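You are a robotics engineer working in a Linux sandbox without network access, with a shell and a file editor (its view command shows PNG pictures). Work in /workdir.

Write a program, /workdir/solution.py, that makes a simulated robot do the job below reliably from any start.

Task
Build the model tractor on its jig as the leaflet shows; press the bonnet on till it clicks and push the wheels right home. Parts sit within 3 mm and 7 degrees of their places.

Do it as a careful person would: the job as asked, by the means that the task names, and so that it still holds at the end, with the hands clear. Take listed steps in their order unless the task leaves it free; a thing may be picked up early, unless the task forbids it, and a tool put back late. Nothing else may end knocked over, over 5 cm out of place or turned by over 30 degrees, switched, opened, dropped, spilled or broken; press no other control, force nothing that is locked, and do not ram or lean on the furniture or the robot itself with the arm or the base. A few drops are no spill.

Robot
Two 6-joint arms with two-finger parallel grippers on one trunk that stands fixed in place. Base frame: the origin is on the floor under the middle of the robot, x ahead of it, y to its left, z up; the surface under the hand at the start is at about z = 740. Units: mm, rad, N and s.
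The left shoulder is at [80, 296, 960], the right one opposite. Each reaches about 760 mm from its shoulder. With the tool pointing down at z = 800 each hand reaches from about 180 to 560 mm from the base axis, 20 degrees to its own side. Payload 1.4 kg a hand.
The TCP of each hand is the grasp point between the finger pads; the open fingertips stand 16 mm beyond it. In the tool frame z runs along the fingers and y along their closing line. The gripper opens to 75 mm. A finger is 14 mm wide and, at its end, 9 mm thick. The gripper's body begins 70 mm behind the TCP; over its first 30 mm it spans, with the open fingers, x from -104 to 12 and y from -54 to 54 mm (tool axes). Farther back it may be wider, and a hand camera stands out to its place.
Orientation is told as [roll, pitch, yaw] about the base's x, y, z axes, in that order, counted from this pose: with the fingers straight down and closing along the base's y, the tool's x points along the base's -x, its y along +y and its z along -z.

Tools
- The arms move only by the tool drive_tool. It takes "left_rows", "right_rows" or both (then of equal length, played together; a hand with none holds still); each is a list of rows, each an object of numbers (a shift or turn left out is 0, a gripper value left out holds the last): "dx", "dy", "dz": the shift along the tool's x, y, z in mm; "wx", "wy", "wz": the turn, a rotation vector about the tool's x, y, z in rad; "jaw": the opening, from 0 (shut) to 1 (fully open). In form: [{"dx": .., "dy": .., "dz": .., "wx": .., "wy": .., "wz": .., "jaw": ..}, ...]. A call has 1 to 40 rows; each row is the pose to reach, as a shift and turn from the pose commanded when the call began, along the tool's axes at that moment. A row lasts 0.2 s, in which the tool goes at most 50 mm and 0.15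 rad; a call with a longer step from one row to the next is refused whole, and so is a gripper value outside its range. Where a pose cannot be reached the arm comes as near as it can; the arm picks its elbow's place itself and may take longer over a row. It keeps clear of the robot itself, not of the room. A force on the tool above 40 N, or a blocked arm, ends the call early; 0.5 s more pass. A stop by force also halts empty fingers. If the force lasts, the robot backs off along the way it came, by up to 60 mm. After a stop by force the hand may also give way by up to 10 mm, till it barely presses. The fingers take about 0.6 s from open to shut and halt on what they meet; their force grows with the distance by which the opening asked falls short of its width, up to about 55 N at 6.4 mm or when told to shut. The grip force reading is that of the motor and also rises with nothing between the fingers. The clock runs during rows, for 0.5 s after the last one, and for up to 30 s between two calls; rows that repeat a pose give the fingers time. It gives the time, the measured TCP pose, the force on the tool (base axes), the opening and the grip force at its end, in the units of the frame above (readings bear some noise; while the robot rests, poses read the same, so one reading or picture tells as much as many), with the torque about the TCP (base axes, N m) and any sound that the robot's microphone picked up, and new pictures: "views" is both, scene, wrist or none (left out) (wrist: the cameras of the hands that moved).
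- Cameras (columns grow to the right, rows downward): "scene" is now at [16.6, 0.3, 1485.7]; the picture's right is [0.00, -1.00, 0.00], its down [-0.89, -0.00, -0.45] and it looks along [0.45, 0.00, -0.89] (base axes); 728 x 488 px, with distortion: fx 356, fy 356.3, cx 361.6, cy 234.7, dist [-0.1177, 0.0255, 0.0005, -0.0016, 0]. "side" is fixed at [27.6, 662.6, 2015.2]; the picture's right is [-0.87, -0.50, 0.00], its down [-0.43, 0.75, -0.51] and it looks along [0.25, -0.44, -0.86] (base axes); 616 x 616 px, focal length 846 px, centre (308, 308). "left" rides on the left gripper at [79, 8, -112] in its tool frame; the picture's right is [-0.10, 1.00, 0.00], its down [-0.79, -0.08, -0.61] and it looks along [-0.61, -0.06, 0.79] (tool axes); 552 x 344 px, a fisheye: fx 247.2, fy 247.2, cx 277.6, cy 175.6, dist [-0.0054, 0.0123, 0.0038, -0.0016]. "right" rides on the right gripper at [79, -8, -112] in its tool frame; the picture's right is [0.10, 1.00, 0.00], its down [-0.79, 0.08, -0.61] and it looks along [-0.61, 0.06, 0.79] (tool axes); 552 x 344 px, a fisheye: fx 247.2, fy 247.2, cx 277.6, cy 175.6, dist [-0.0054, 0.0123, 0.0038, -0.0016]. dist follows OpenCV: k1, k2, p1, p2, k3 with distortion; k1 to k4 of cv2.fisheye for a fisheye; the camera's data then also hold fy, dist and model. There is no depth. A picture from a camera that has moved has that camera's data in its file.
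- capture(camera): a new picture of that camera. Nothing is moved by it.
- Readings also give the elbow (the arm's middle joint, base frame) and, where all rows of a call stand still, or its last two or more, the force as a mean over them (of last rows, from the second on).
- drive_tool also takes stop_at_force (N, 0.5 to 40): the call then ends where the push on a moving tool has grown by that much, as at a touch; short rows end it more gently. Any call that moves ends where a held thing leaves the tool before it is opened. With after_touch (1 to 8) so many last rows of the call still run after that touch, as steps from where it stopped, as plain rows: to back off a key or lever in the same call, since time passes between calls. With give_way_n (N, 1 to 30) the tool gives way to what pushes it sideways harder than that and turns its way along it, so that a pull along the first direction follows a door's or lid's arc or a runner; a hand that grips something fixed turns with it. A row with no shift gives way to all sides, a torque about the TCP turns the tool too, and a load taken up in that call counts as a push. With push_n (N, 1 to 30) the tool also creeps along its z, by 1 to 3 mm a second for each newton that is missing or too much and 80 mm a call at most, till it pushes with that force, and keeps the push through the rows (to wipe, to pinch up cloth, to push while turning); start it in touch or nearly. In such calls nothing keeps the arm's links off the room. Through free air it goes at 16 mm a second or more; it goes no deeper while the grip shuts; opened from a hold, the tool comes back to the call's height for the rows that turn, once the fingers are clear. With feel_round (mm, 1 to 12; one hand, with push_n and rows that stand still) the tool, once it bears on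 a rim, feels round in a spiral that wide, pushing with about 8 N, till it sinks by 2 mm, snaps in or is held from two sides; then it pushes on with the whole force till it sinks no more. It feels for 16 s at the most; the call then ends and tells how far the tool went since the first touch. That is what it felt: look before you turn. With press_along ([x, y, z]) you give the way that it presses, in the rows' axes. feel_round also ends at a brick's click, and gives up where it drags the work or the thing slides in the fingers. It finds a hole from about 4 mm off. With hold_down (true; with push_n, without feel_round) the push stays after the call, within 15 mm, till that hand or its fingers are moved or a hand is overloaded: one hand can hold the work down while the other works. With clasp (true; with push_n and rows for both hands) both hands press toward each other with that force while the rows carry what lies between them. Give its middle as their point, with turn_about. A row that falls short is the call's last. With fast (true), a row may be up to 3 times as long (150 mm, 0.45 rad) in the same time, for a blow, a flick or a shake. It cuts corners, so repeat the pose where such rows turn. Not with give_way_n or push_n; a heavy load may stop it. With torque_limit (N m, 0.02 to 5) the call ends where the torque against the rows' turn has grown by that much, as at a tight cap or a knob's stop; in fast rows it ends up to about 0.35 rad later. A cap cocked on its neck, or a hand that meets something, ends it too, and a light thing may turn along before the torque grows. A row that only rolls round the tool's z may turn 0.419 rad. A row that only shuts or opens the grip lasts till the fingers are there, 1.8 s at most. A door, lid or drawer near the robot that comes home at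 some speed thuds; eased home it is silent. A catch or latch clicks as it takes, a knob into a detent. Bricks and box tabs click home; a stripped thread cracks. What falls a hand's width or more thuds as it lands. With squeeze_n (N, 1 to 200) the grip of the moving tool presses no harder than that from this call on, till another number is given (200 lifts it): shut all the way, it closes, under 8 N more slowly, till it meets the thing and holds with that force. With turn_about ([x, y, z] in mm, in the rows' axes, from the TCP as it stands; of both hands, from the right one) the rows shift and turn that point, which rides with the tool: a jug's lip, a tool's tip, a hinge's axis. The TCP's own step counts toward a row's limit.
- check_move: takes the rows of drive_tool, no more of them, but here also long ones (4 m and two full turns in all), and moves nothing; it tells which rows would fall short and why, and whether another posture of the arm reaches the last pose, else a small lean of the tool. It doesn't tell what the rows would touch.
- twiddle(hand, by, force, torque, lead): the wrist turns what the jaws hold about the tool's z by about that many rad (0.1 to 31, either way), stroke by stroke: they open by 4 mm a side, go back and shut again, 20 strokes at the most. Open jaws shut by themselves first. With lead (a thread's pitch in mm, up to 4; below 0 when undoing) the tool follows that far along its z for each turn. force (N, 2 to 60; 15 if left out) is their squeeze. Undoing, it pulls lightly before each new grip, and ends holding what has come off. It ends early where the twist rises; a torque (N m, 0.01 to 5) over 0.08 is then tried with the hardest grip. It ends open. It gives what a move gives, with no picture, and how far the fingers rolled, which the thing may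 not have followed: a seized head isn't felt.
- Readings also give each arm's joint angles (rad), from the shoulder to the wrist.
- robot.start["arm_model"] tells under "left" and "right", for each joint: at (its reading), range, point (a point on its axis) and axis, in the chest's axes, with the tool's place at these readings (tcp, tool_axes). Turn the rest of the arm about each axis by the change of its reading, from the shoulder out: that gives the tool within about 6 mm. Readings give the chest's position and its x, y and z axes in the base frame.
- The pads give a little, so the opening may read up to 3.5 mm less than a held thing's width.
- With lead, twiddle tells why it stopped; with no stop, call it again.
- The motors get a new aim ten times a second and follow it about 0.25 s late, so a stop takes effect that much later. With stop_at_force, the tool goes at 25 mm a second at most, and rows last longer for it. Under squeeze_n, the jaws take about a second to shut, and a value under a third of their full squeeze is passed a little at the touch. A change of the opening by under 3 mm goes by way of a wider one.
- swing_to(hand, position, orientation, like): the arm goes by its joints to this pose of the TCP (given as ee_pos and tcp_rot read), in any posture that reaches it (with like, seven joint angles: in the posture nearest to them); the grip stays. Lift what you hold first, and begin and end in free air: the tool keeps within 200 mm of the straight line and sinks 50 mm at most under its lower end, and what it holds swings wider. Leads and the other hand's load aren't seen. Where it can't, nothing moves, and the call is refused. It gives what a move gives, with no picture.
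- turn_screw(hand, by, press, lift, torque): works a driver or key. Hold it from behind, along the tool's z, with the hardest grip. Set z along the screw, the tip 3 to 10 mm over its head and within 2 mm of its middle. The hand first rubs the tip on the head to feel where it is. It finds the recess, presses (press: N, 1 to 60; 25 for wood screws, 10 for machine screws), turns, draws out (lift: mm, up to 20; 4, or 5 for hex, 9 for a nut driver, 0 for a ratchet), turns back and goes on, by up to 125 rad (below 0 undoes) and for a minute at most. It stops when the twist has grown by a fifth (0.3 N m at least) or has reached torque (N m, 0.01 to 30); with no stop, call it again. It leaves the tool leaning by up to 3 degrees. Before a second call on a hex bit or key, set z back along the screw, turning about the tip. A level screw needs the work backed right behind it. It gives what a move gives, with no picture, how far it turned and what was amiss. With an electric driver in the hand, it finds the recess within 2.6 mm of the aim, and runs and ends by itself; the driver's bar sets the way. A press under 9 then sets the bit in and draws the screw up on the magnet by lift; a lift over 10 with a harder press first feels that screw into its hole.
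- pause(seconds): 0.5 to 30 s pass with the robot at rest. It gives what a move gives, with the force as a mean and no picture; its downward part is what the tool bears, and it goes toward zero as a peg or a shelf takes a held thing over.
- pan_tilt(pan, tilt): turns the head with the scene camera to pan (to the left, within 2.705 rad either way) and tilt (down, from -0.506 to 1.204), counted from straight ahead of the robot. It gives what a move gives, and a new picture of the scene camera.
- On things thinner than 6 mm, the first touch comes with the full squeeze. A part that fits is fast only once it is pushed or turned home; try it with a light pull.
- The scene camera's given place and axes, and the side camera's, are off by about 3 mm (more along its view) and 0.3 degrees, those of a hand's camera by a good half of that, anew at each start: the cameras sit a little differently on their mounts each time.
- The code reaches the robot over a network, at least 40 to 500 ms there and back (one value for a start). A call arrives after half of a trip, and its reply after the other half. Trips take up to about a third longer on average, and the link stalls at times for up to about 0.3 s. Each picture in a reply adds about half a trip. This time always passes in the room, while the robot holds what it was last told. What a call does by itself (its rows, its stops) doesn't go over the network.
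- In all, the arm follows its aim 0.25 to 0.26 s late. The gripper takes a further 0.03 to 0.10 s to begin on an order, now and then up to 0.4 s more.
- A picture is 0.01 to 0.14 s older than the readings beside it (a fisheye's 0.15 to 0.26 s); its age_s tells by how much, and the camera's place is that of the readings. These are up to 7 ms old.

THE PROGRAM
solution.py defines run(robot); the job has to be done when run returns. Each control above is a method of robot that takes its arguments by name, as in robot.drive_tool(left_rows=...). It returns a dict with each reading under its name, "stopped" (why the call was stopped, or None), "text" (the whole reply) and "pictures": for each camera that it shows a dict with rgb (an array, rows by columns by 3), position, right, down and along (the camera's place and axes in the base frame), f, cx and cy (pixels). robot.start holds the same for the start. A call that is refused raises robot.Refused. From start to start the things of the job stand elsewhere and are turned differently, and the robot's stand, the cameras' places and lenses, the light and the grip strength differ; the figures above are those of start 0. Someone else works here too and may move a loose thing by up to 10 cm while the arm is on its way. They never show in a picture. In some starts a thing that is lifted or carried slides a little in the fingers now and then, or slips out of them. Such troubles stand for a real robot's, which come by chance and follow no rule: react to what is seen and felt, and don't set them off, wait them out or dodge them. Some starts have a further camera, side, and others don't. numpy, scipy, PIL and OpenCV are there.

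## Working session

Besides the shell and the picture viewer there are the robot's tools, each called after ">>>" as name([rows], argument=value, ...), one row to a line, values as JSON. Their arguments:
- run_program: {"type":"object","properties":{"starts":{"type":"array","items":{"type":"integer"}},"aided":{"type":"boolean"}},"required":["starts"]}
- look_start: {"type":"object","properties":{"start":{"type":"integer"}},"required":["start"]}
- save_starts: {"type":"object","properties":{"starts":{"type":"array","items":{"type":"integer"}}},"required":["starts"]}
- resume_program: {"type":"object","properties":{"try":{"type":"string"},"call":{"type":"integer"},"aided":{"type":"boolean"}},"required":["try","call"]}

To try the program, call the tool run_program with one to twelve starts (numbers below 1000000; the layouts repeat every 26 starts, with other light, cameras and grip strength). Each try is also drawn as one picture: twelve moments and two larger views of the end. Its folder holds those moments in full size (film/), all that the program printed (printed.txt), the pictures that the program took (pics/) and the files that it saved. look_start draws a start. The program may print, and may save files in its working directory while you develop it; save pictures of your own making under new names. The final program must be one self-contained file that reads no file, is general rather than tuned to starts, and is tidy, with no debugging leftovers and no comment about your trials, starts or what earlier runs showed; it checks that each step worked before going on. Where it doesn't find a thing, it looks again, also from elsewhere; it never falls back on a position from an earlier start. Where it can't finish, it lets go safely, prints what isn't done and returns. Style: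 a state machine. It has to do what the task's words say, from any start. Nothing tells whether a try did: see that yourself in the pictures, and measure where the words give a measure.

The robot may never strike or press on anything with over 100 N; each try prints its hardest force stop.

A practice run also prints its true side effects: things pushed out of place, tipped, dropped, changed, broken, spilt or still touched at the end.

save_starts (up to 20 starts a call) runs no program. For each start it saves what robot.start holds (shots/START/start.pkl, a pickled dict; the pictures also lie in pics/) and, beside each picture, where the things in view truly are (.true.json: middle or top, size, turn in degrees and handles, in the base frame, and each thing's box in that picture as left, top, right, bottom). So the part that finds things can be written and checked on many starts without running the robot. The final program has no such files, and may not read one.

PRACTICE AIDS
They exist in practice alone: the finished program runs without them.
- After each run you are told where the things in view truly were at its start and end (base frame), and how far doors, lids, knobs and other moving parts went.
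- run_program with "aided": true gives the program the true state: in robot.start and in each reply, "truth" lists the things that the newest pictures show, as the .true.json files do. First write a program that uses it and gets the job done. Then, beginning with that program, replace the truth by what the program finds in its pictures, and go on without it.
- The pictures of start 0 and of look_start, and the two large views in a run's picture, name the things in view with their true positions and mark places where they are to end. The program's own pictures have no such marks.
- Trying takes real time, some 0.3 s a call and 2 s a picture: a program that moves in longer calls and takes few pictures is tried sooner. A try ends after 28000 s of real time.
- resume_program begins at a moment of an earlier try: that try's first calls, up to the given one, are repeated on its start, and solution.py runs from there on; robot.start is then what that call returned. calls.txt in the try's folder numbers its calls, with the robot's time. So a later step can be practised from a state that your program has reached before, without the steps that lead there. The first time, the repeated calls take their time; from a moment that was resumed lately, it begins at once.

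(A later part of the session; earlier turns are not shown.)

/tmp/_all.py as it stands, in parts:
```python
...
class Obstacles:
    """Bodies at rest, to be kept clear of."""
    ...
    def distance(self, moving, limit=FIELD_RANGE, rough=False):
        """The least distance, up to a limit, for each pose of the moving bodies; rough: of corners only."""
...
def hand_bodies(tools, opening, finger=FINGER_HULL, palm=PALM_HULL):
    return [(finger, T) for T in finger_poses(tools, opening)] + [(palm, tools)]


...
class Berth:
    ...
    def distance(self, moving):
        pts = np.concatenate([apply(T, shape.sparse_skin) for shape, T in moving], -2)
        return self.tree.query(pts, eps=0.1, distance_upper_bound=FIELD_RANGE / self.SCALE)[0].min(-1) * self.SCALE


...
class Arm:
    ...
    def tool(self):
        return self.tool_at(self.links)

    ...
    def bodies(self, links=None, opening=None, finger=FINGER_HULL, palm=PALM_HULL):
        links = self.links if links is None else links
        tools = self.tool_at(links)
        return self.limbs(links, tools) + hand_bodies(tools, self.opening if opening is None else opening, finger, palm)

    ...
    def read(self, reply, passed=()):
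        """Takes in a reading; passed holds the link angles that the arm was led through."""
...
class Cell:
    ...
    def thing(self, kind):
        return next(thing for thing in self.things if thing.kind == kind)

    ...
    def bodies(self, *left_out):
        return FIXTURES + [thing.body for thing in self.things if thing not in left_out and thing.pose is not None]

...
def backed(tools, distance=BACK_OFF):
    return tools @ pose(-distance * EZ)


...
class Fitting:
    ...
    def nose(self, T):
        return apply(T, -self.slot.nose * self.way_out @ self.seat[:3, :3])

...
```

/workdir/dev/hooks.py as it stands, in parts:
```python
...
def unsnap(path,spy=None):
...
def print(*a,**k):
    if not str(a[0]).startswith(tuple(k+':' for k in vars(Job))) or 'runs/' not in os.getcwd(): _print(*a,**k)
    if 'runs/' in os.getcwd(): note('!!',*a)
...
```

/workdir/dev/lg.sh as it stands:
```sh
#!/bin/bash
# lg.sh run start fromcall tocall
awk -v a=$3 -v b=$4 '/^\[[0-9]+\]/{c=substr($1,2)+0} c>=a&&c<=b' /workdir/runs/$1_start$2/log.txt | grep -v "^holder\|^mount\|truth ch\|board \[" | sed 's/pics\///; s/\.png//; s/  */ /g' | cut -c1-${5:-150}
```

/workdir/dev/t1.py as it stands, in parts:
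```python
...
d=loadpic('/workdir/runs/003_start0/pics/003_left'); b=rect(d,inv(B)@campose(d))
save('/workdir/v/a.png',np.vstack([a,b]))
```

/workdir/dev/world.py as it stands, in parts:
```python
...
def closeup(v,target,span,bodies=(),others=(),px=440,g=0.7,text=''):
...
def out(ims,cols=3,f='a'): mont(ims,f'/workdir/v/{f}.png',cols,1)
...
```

```bash
cd /workdir; f(){ grep -v "reach\|width\|refit\|choose\|tick_off\|\] enter\|\] take" | sed 's/^ peck \[[^]]*\]/ p/' ; }; echo 3; dev/lg.sh 028 3 580 632 | f; echo; dev/lg.sh 028 3 138 160; echo 6; dev/lg.sh 028 6 180 215 | f;  dev/lg.sh 028 6 470 570 | f; dev/lg.sh 028 6 745 830 | f
```

```text
3
 grip (0.0 -0.2 0.5|-0.0 -0.1 0.1) [62.4 62.5 62.3] 197 641_right
 plan 0.2 insert/right
[593] insert front wheel, right
 grip (0.4 0.0 -0.5|0.0 -0.7 -0.0) [61.9 62.2 62.2] 305 647_left
 hover [22.7 -1.9 -5.6|-0.6 0.8 -0.2] 0.51 bias [ 1.4 -1.1 -5.6] [-0.6 0.8 0. ] base (0.7 0.7 0.1|0.0 0.0 0.2) 2
 p -2.7 [-0. 0.1 -0. ] [13.7 0.1 0.1|0.3 -0.6 -0.8] 0.63 655_left
[607] push_home front wheel, right
 pressed 3 [-0.2 0.4 -0.9|0.2 -0.3 -0.4] 0.59 [9.1, 2.5, -2.0] base (0.1 0.5 0.2|0.0 0.1 0.6) 659_left
[611] release front wheel, right
 seating front wheel, right [2.8 -0.1 0.0|0.1 2.2 -1.4] 0.13 93 666_left
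[617] check front wheel, right
 seating front wheel, right [1.2 0.2 0.2|0.0 2.7 -0.1] 0.09 258 672_right
!! check: the front wheel is not in its slot
[623] recover front wheel, right
 plan 2.7 take/left insert/left
 plan 0.0 take/left insert/left
[630] examine front wheel, right
 identify front wheel front wheel q0.56 e0.30 (62.2 64.5 25.3|0.3 130.6 109.8)
 identify front wheel front wheel q0.25 e0.17 (57.9 65.4 25.6|20.4 118.7 119.8)
 identify front wheel front wheel q0.17 e0.14 (56.3 64.6 24.5|100.0 4.1 6.4)
!! examine: the front wheel is not where it seemed to be

[138] examine bonnet
 identify bonnet bonnet q0.89 e0.66 (-9.6 223.9 0.0|-0.4 0.1 -18.8)
 plan 0.0 take/left insert/left
[144] take bonnet
 refit (0.4 0.2 0.0|0.9 -0.1 0.3) 0.63 183 176_left
 reach [ 1.9 -1.3 -1.3] [-0.1 -0.2 0.1]
 reach [ 0.3 0.2 -1. ] [-0.1 -0. -0.2]
 >> 154 stops so far: 1, the hardest at 40 N | stopped in row 1 (left hand): the force on the tool passed its limit at 40 N (the readings are from aft
!! take: the left hand was stopped in row 1 (left hand): the force on the tool passed its limit at 40 N (the readings are from after the stop); the co
[154] recover bonnet
 >> 155 stops so far: 1, the hardest at 40 N
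[157] choose bonnet
[160] examine bonnet
 identify bonnet bonnet q0.88 e0.59 (-9.4 223.5 0.2|-0.1 -0.5 -18.6)
 plan 0.4 take/right insert/right
6
[186] insert exhaust
 grip (0.2 0.8 0.7|-1.4 -0.1 0.0) [60.3 59.6 46.1] 88 224_right
 hover [-0.8 1.4 14.0|0.2 0.1 0.2] 0.61 bias [-0.5 0.7 -0.5] [0.4 0.3 0.2] base (-0.3 0.2 0.0|0.0 -0.0 -0.1) 2
 >> 198 heard: pop
 p -3.2 [0.2 0.5 0. ] [0.2 0.5 6.4|-0.2 -0.3 0.2] 0.60 232_right
[200] push_home exhaust
 >> 202 heard: snap
 pressed 5 [-0.5 0.4 -0.0|1.2 -0.4 -1.1] 0.67 [-0.5, 1.1, 8.3] base (-0.3 0.2 0.0|0.0 -0.0 -0.1) 237_right
[204] release exhaust
 >> 206 heard: pop
 seating exhaust [-0.1 -0.2 0.2|0.3 -2.5 0.4] 0.64 123 243_right
[215] examine seat
 identify seat seat q0.87 e0.66 (260.5 246.2 -9.8|-0.8 -0.7 99.5)
[477] hand_over front wheel, right
 grip (0.4 0.2 0.0|-0.0 0.4 0.0) [53.5 53.1 53.4] 171 527_right
!! hand_over: the front wheel is not where it was
[483] recover front wheel, right
 finds (-1.0 -0.2 -0.4|5.2 -1.5 4.1) 0.56 165 531_right
 plan 3.9 hand_over/right insert/left
[484] hand_over front wheel, right
 grip (-0.5 -0.2 -0.1|-0.1 -0.9 0.1) [57.6 57.8 58.4] 165 536_right
 grip (0.6 1.5 1.6|0.1 0.1 -0.0) [70.3 70.4 52.7] 74 546_left
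 plan 0.1 insert/left
[499] insert front wheel, right
 grip (-0.1 1.7 0.1|-0.6 0.2 -0.1) [61.8 61.9 62.1] 105 555_right
 hover [21.0 2.2 -4.5|0.1 0.5 -0.2] 0.54 bias [-0.4 2.3 -4.6] [ 0.1 0.4 -0. ] base (-0.0 -0.1 0.2|0.0 -0.1 -0.3) 2
 p 0.5 [-0. 0. 1.4] [16.9 -0.0 1.5|0.4 -0.4 -0.3] 0.55 563_right
 p 0.5 [ 0. -0.5 -0.2] [16.9 -0.5 -0.1|0.4 -0.8 -0.1] 0.54 567_right
 p 0.6 [-0. 1.2 0.3] [17.0 1.2 0.4|0.4 -0.6 0.1] 0.56 571_right
 p 0.7 [ 0. -0.1 -0.5] [17.1 -0.1 -0.4|0.2 -0.8 -0.1] 0.57 575_right
 p 0.7 [-0. 0.8 -0.8] [17.1 0.9 -0.7|0.3 -0.5 -0.1] 0.58 579_right
 p -0.4 [-0. -0. 0.9] [16.0 0.0 1.0|0.5 -0.7 -0.1] 0.60 583_right
 p -0.9 [-0. 0.1 0.3] [15.5 0.2 0.4|0.3 -0.4 0.0] 0.61 588_right
 p 0.2 [ 0. -0.7 -0.3] [16.6 -0.6 -0.3|0.4 -0.3 0.1] 0.60 592_right
 p -0.0 [-0. 0.6 -0.2] [16.4 0.7 -0.1|0.2 -0.7 0.1] 0.60 596_right
 p -0.1 [ 0. -0.8 0.2] [16.3 -0.7 0.3|0.3 -0.6 0.2] 0.60 600_right
 p 0.9 [-0. 0.7 -1.9] [17.3 0.8 -1.8|0.2 -0.9 -0.0] 0.60 604_right
 p 0.9 [ 0. -2. -0.9] [17.4 -1.9 -0.8|0.3 -0.7 -0.0] 0.61 608_right
 p -1.1 [ 0. -0.2 -0.4] [15.3 -0.1 -0.4|0.3 -0.1 -0.1] 0.61 612_right
 p 0.1 [-0. 0.8 0.4] [16.5 0.9 0.5|0.2 -0.7 0.1] 0.58 616_right
!! enter: the front wheel does not go in
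[567] recover front wheel, right
 finds (-1.6 -3.5 -1.0|-0.5 -0.2 7.8) 0.72 73 619_left
 plan 2.7 insert/left
[570] insert front wheel, right
 grip (0.2 1.1 -0.0|-1.5 0.3 -0.0) [55.8 55.8 54.9] 189 628_right
[750] insert front wheel, right
 grip (-0.6 -0.5 0.1|-0.0 -0.0 -0.1) [53.3 52.5 47.8] 316 812_right
 hover [25.8 -0.1 2.2|0.0 0.2 0.0] 0.58 bias [3. 0.5 2.5] [0. 0.1 0.1] base (-0.7 -0.3 0.1|0.0 -0.1 0.1) 2
 p -3.6 [ 0. -1.4 0.2] [12.8 -1.5 0.2|0.1 -0.6 -0.9] 0.60 820_right
[766] push_home front wheel, right
 pressed 3 [8.9 -0.3 5.1|-0.2 -2.0 0.2] 0.46 [9.1, -1.2, -2.2] base (0.1 0.4 -0.0|-0.0 0.0 0.1) 824_right
!! push_home: the front wheel has missed its slot
[770] recover front wheel, right
 finds (-0.5 -0.6 -0.0|-0.3 -0.3 -0.3) 0.61 200 827_left
 plan 0.8 insert/left
[773] insert front wheel, right
 grip (-1.2 -1.4 0.1|-0.0 0.0 -0.7) [63.9 63.6 62.4] 261 835_right
 hover [24.3 -0.5 1.5|0.9 -0.3 -0.3] 0.63 bias [ 2.5 -0.5 1.6] [ 0.9 -0.3 -0.1] base (-0.5 0.1 0.1|0.1 -0.0 0.1) 2
 p -3.2 [ 0. -1.1 1. ] [13.2 -1.1 1.0|-0.4 0.5 -1.0] 0.48 843_right
[789] push_home front wheel, right
 pressed 3 [7.0 0.2 3.6|0.7 -2.9 -0.2] 0.50 [11.2, 1.1, -3.1] base (0.1 0.3 0.1|0.1 0.0 0.4) 848_right
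 pressed 5 [3.6 0.7 3.9|0.3 -2.0 -0.1] 0.49 [1.4, -1.3, 1.6] base (0.2 0.3 0.1|0.1 0.1 0.3) 852_right
!! push_home: the front wheel has missed its slot
[797] recover front wheel, right
 finds (0.7 0.7 -0.1|1.6 1.4 -0.1) 0.62 203 855_left
 plan 2.0 insert/left
[800] insert front wheel, right
 grip (0.7 0.8 0.0|0.0 -0.1 0.3) [65.5 65.5 65.8] 260 863_right
 hover [27.2 -1.4 0.6|-0.1 0.0 0.1] 0.57 bias [ 5.5 -1.6 0.6] [-0.2 0. 0.1] base (0.2 0.2 0.0|-0.0 -0.0 0.6) 2
 p -1.1 [-0. 0.1 0.1] [15.3 0.3 0.1|-0.1 0.2 -0.2] 0.64 871_right
 p -1.6 [ 0. -0.2 -0.2] [14.8 -0.1 -0.1|-0.1 -0.2 -0.2] 0.65 875_right
 p -1.8 [-0. 0.1 0. ] [14.6 0.2 0.0|-0.0 -0.2 -0.2] 0.66 879_right
 p 0.3 [-0. 0.4 0.8] [16.7 0.6 1.0|-0.2 -0.8 -0.1] 0.65 883_right
 p -2.3 [ 0. -0. -0.1] [14.1 0.1 -0.0|-0.1 -0.1 -0.2] 0.64 887_right
```

```bash
cd /workdir; ls runs/028_start3/pics | sed -n 650,672p | tr '\n' ' '; python3 - <<'E'
import cv2,glob,numpy as np
def g(run,n):
    f=[x for x in glob.glob(f'/workdir/runs/{run}/pics/{n:03d}_*.png')][0]; im=cv2.imread(f); im=cv2.resize(im,(552,344)) if im.shape[1]!=552 else im; cv2.putText(im,f.split('/')[-1],(5,15),0,0.5,(0,255,255)); return im
ns=[n for n in range(652,668) if any(glob.glob(f'/workdir/runs/028_start3/pics/{n:03d}_{c}.png') for c in ('left','right'))]
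print(ns)
ims=[g('028_start3',n) for n in ns[:9]]
while len(ims)%3: ims.append(ims[0]*0)
cv2.imwrite('/workdir/v/a.png',np.vstack([np.hstack(ims[i:i+3]) for i in range(0,len(ims),3)]))
E
grep -n "" runs/028_start3/calls.txt | sed -n 606,618p | cut -c1-200
```

```text
[654, 655, 658, 659, 665, 666]
606:606 1016.0 s capture
607:607 1016.4 s capture
608:608 1016.9 s check_move
609:609 1019.6 s drive_tool
610:610 1019.8 s capture
611:611 1020.1 s capture
612:612 1021.4 s drive_tool
613:613 1022.5 s drive_tool
614:614 1022.7 s check_move
615:615 1025.6 s drive_tool
616:616 1025.8 s capture
617:617 1026.1 s capture
618:618 1027.8 s check_move
```

View /workdir/v/a.png

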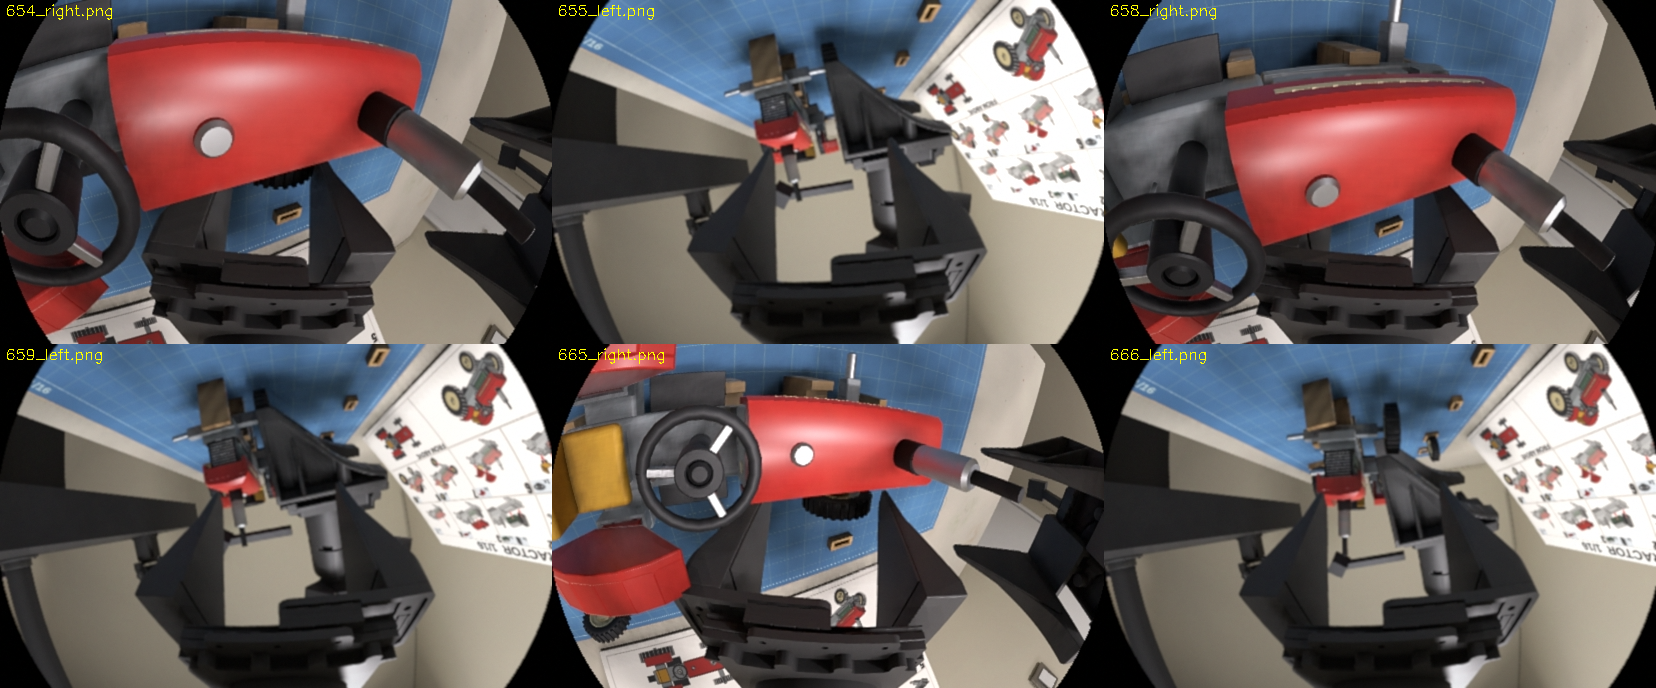

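```bash
cd /workdir; f(){ grep -v "reach\|width\|refit\|choose\|tick_off\|\] enter\|\] take" | sed 's/^ peck \[[^]]*\]/ p/' ; }; dev/lg.sh 028 6 140 178 | f;  echo 19; dev/lg.sh 028 19 40 110 | f; dev/lg.sh 028 19 170 345 | f | cut -c1-110; cat > dev/e2.py <<'E'
exec(open('/workdir/dev/world.py').read())
for n in ('0607_push_home','0611_release','0617_check'):
    job=unsnap(f'/workdir/runs/028_start3/snap_{n}.pkl')[0]; c=job.cell; a=c.arms[1]
    print(n,a.tool[:3,3],'z',a.tool[:3,2],'x',a.tool[:3,0],a.opening)
    for back in (0,10,20,30,42):
        T=backed(a.tool,back)[None]
        print('  ',back,[(t.kind,k,round(float(d),1)) for t in c.things if t is not job.part and t.pose is not None for k,b in enumerate(hand_bodies(T,72.)) for d in Obstacles([t.body]).distance([b]) if d<14])
        if 'check' in n: break
E
OMP_NUM_THREADS=1 python3 dev/e2.py
```

```text
[148] insert bonnet
 grip (0.0 3.2 1.1|-3.4 0.1 -0.0) [67. 67. 67.4] 300 184_right
 hover [-1.0 0.3 18.8|-0.2 -0.4 0.1] 0.64 bias [-1.1 0.5 -0. ] [-0.1 -0.3 0. ] base (-0.3 0.2 0.0|0.0 0.0 -0.3) 2
 p -3.8 [ 0.5 -1.7 -0. ] [0.5 -1.7 10.2|0.0 0.3 -0.1] 0.65 192_right
[162] push_home bonnet
 >> 164 heard: snap
 pressed 14 [0.1 0.2 -0.0|-0.2 -0.3 0.0] 0.63 [4.0, -2.1, 12.3] base (-0.4 -0.0 0.3|-0.1 -0.1 -0.1) 196_right
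[166] release bonnet
 seating bonnet [0.4 0.1 0.1|0.3 -0.5 0.1] 0.71 332 203_right
 plan 0.0 take/left insert/left
 grip (-0.2 -1.1 1.8|0.2 -0.2 -0.0) [57.7 46.6 26.9] 65 217_left
 plan 0.0 insert/left
19
 grip (-0.1 -2.1 -2.2|-0.0 0.0 -0.0) [75.5 79.1 79.4] 118 070_left
 plan 0.0 insert/left
[57] insert radiator
 grip (0.2 2.0 2.4|0.2 0.0 0.0) [68.5 68.8 70.1] 196 078_right
 hover [-0.0 0.2 12.9|-0.2 -0.2 0.5] 0.68 bias [-0.1 0.3 1.9] [-0.2 -0.2 0.4] base (0.0 0.1 0.2|0.1 0.0 -0.1) 2
 p -3.1 [ 0. -0.5 -0. ] [0.0 -0.5 2.7|-0.2 0.0 -0.3] 0.66 087_right
[71] push_home radiator
 pressed 5 [-0.3 0.6 -1.2|-0.1 0.0 0.2] 0.70 [3.2, -3.0, 9.6] base (-0.5 0.1 -0.1|-0.1 -0.1 -0.1) 091_right
[75] release radiator
 seating radiator [-0.7 -0.9 0.3|7.7 0.2 -0.2] 0.75 239 098_right
[81] check radiator
 seating radiator [-0.3 -1.9 0.7|6.8 -0.3 -0.3] 0.76 249 105_left
[87] grip_again radiator
!! the radiator is not right home
[95] push_home radiator
 pressed 5 [-0.8 -0.8 -0.8|-0.6 -0.6 -0.4] 0.67 [3.4, -2.8, 3.0] base (-0.4 0.4 0.1|-0.1 -0.0 -0.1) 118_left
[98] release radiator
 seating radiator [-0.1 -0.0 0.0|-1.0 0.3 0.7] 0.81 134 124_left
[106] examine engine
 identify engine engine q0.48 e0.63 (-121.0 238.9 0.4|-0.2 0.0 69.5)
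 identify bonnet bonnet q0.86 e0.69 (-14.9 205.9 -0.2|0.1 0.3 0.2)
 plan 0.6 take/left insert/left
 plan 0.2 take/left insert/left
 grip (0.2 -1.8 -0.1|0.0 -0.0 -0.3) [59.4 59.8 60.1] 185 212_left
 plan 0.0 insert/left
[185] insert bonnet
 grip (-0.2 0.7 -3.4|0.2 -0.1 0.2) [71.1 71.1 70.9] 301 219_right
 hover [0.8 -0.0 18.4|-2.2 -0.1 0.3] 0.43 bias [ 0.5 -0.2 0.8] [-0.4 -0. -0.1] base (-0.5 0.1 0.0|0.0 -0.0 -0.
 p -1.0 [ 5.5 -0. -0. ] [5.5 -0.1 13.0|0.5 -2.2 -0.3] 0.66 227_right
 p -0.5 [-2.5 -0.7 0. ] [-2.4 -0.7 13.5|0.2 -0.9 -0.3] 0.69 232_right
 p -0.7 [-1.2 0.8 0. ] [-1.1 0.8 13.3|0.2 -0.8 0.1] 0.68 236_right
 p -0.3 [-1.2 1.8 0. ] [-1.2 1.8 13.7|0.4 -0.3 -0.0] 0.69 240_right
 p -0.5 [-1.3 0.4 0. ] [-1.2 0.4 13.5|0.4 -0.5 -0.2] 0.69 244_right
 p -0.5 [-1.1 1.4 0. ] [-1.0 1.4 13.5|0.3 -0.3 -0.2] 0.70 248_right
 p -0.4 [-0.4 -0.5 0. ] [-0.3 -0.6 13.6|0.4 -0.4 -0.1] 0.69 253_right
 p -0.4 [-1.4 1.5 0. ] [-1.3 1.5 13.6|0.3 -0.2 0.2] 0.68 257_right
 p -0.3 [-1.3 0.9 0. ] [-1.2 0.9 13.7|0.4 -0.1 -0.0] 0.68 261_right
 p -0.4 [ 0.6 0.2 -0. ] [0.7 0.1 13.6|0.4 -0.2 0.0] 0.68 265_right
 p -0.5 [-0.5 0.5 0. ] [-0.4 0.5 13.5|0.3 -0.4 -0.1] 0.68 269_right
 p -0.3 [-0.7 0.1 0. ] [-0.6 0.1 13.7|0.4 -0.3 -0.0] 0.68 274_right
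 p -2.7 [ 0.7 -0.2 -0. ] [0.7 -0.2 11.3|0.2 0.1 0.0] 0.68 278_right
[247] push_home bonnet
 >> 249 heard: snap
 pressed 14 [0.0 0.0 -0.1|0.0 -0.2 -0.2] 0.67 [4.1, -4.3, 12.2] base (-0.4 0.6 0.1|-0.1 -0.0 -0.0) 282_right
[251] release bonnet
 seating bonnet [-0.0 -0.1 0.1|0.2 0.4 -0.3] 0.70 334 288_right
[262] examine exhaust
 identify exhaust exhaust q0.39 e0.72 (55.2 159.9 0.1|0.0 -0.1 0.5)
 identify mudguard mudguard q0.82 e0.75 (124.2 33.3 1.8|-58.7 -74.9 -59.1)
 plan 0.0 take/left insert/left
 grip (-0.1 -2.4 0.4|3.5 -0.2 -0.0) [60.2 60. 28.3] 66 310_left
 plan 0.0 insert/left
[277] insert exhaust
 grip (-0.1 -3.4 -0.5|1.5 -0.1 -0.0) [53.9 53.7 34.5] 108 316_right
 hover [-3.4 0.4 13.2|0.1 0.4 -0.6] 0.55 bias [-3.1 0.5 -1.4] [ 0.1 0.3 -0.4] base (-0.4 0.6 0.0|-0.0 -0.0 -0.
 p 0.4 [ 0.7 -1.1 -0. ] [0.7 -1.1 10.0|-0.3 0.2 0.5] 0.57 324_right
 p 0.3 [-1.4 0.3 0. ] [-1.4 0.3 9.9|0.0 0.5 0.1] 0.55 329_right
 p 0.3 [-0.2 -0. 0. ] [-0.2 -0.0 9.9|0.1 0.4 0.2] 0.56 333_right
 p 0.2 [-0.1 0.9 -0. ] [-0.1 0.9 9.8|0.2 0.1 0.3] 0.55 337_right
 p 0.1 [ 0.3 0.8 -0. ] [0.3 0.8 9.7|0.2 0.1 0.4] 0.54 341_right
 p 0.2 [-0.5 -0. -0. ] [-0.5 -0.0 9.8|-0.0 0.2 0.5] 0.55 345_right
 p 0.2 [-0.2 0.2 -0. ] [-0.2 0.2 9.8|0.2 0.3 0.2] 0.56 349_right
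 p 0.2 [ 0.9 -0.8 0. ] [0.8 -0.8 9.8|0.1 0.2 0.3] 0.57 353_right
 p 0.1 [0.9 0.9 0. ] [0.8 0.9 9.7|0.2 0.1 0.3] 0.54 358_right
 p 0.2 [ 0.3 -1. 0. ] [0.3 -1.0 9.8|0.2 0.3 0.3] 0.56 362_right
 p 0.1 [ 0.2 0.5 -0. ] [0.2 0.6 9.7|0.1 0.2 0.3] 0.56 366_right
 p 0.1 [1.1 0.5 0. ] [1.1 0.5 9.7|0.3 0.2 0.3] 0.56 370_right
 p 0.3 [-0.6 -0.6 0. ] [-0.6 -0.6 9.9|0.1 -0.1 0.2] 0.54 374_right
 p 0.2 [ 0.3 -0.1 -0. ] [0.3 -0.1 9.8|0.0 0.3 0.5] 0.56 378_right
!! enter: the exhaust does not go in
[343] recover exhaust
 finds (0.2 1.4 0.0|0.8 -0.2 -4.6) 0.65 64 382_left
 plan 0.0 insert/left
0607_push_home [54.3 67.3 38.2] z [-0.   0.5 -0.9] x [-1. -0.  0.] 46.6
   0 [('chassis', 2, 13.0), ('bonnet', 2, 13.7), ('mudguard', 2, 5.4), ('steering wheel', 2, 2.5)]
   10 [('mudguard', 1, 12.2), ('mudguard', 2, 5.4), ('steering wheel', 2, 11.0)]
   20 [('mudguard', 1, 3.2), ('mudguard', 2, 5.4)]
   30 [('mudguard', 1, 2.0), ('mudguard', 2, 7.1)]
   42 [('mudguard', 1, 1.8), ('mudguard', 2, 12.8)]
0611_release [39.9 67.6 37.5] z [-0.   0.5 -0.9] x [-1. -0.  0.] 46.6
   0 [('chassis', 1, 3.5), ('mudguard', 2, 5.1), ('steering wheel', 2, 7.0)]
   10 [('chassis', 1, 5.0), ('mudguard', 1, 12.8), ('mudguard', 2, 5.1), ('steering wheel', 2, 12.2)]
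   20 [('chassis', 1, 5.8), ('mudguard', 1, 3.1), ('mudguard', 2, 5.1)]
   30 [('chassis', 1, 7.5), ('mudguard', 1, -6.1), ('mudguard', 2, 6.1)]
   42 [('chassis', 1, 9.8), ('mudguard', 1, -6.1), ('mudguard', 2, 11.9)]
0617_check [44.  44.7 70.9] z [-0.   0.5 -0.9] x [-1. -0.  0.] 66.2
   0 [('chassis', 1, 9.0), ('mudguard', 1, -7.2), ('mudguard', 2, 9.7)]
```

```bash
cd /workdir; ls runs/028_start19/snap_0[23]*; cat > dev/e3.py <<'E'
exec(open('/workdir/dev/world.py').read())
ims=[]
for f in sys.argv[2:]:
    job=unsnap(f'/workdir/runs/{sys.argv[1]}/snap_{f}*.pkl')[0]; c=job.cell; p=job.part; base=c.thing(job.todo[0].on)
    for v in c.views[-2:]:
        ims.append(closeup(v,job.fitting.nose(p.pose),60,[p.body,base.body],c.bodies(),px=420)); ims.append(closeup(v,job.fitting.nose(p.pose),60,[],c.bodies(),px=420))
out(ims,4)
E
OMP_NUM_THREADS=1 python3 dev/e3.py 028_start19 0283 0343
```

```text
runs/028_start19/snap_0247_push_home.pkl
runs/028_start19/snap_0251_release.pkl
runs/028_start19/snap_0257_choose.pkl
runs/028_start19/snap_0257_tick_off.pkl
runs/028_start19/snap_0262_examine.pkl
runs/028_start19/snap_0268_plan.pkl
runs/028_start19/snap_0268_take.pkl
runs/028_start19/snap_0277_insert.pkl
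runs/028_start19/snap_0277_plan.pkl
runs/028_start19/snap_0283_enter.pkl
runs/028_start19/snap_0343_recover.pkl
runs/028_start19/snap_0346_insert.pkl
runs/028_start19/snap_0346_plan.pkl
runs/028_start19/snap_0354_enter.pkl
```

View /workdir/v/a.png

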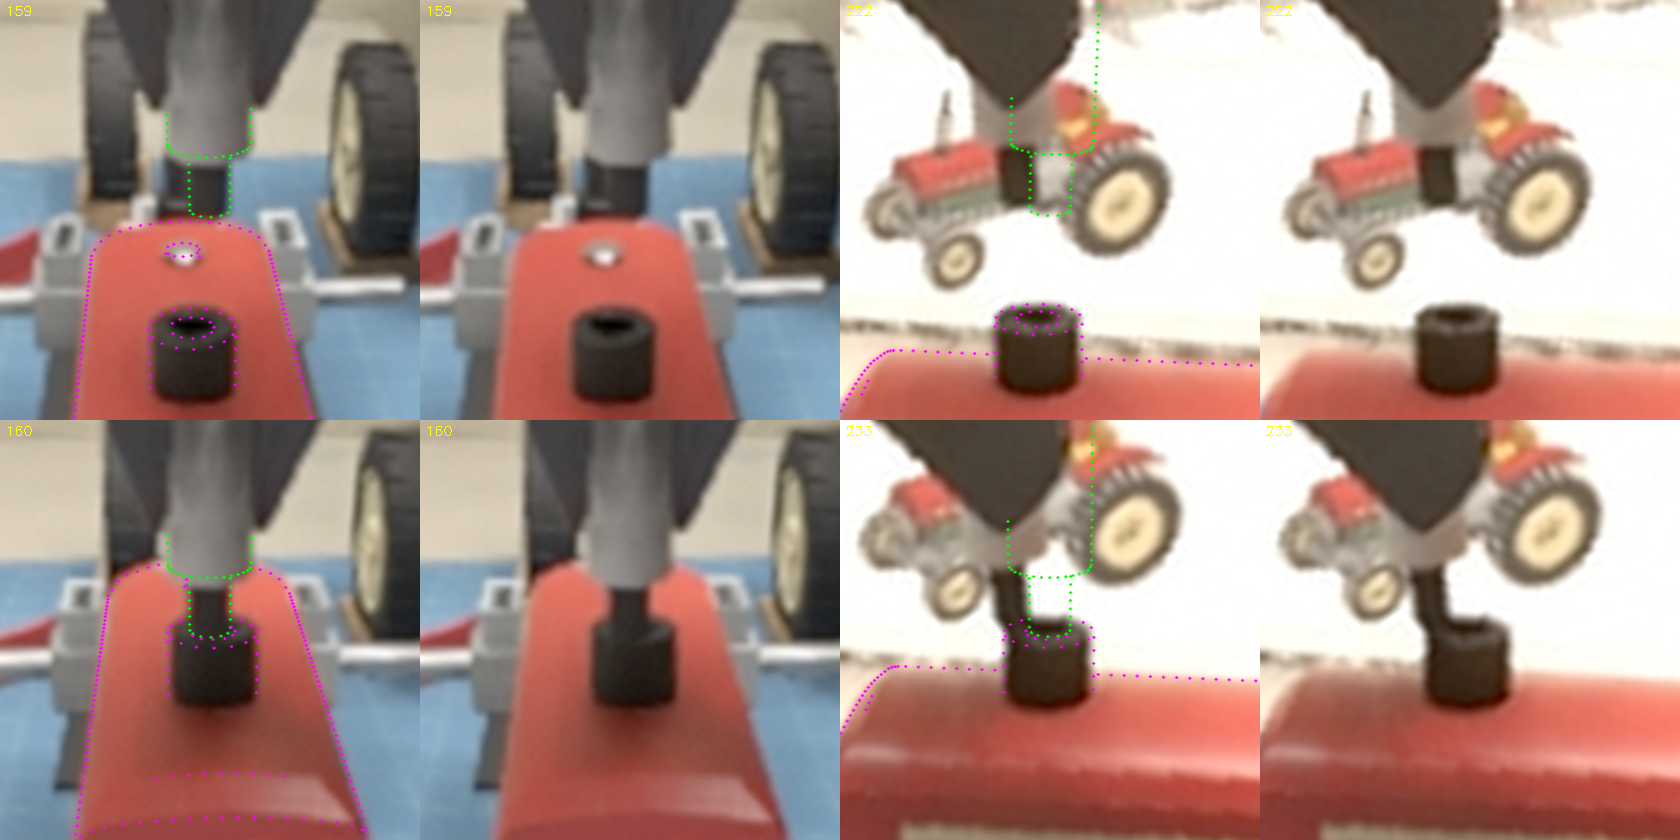

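```bash
cd /workdir; wc -l src/*; ls dev runs | head -100
```

```text
    16 src/00_head.py
   124 src/10_geometry.py
    92 src/20_kinematics.py
    72 src/25_calibration.py
   187 src/30_mat.py
   174 src/40_shape.py
    96 src/45_models.py
    22 src/47_slots.py
   147 src/50_sight.py
   189 src/52_search.py
    95 src/55_world.py
   157 src/60_arm.py
   281 src/65_cell.py
   178 src/68_survey.py
   294 src/70_plan.py
   136 src/80_hands.py
   120 src/85_fitting.py
   189 src/90_job.py
  2569 total
dev:
80_old.py
a0.py
cams020.pkl
chassisP.pkl
colours.pkl
e1.py
e2.py
e3.py
e4.py
e5.py
e6.py
ed.py
g1.py
g2.py
g3.py
g4.py
grip.pkl
hooks.py
lg.sh
lib.py
loc.py
m_chassis.py
m_parts.py
mfit.py
mk.py
old_sight.py
p1.py
p1a.py
partsP.pkl
r1.py
r2.py
r3.py
r4.py
r5.py
r6.py
r7.py
r8.py
r9.py
rec_52.pkl
rec_64.pkl
sm.py
survey1.pkl
t.py
t1.py
t10.py
t11.py
t12.py
t13.py
t14.py
t15.py
t16.py
t17.py
t18.py
t19.py
t2.py
t20.py
t21.py
t22.py
t23.py
t24.py
t25.py
t26.py
t27.py
t3.py
t4.py
t5.py
t50.py
t6.py
t7.py
t8.py
t9.py
world.py
x.py

runs:
003_start0
004_start1
004_start2
004_start3
005_start1
005_start4
006_start1
007_start0
007_start12
007_start2
007_start5
008_start0
008_start2
009_start1
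009_start2
010_start1
011_start1
012_start19
013_start19
014_start19
015_start1
015_start2
015_start3
015_start4
```

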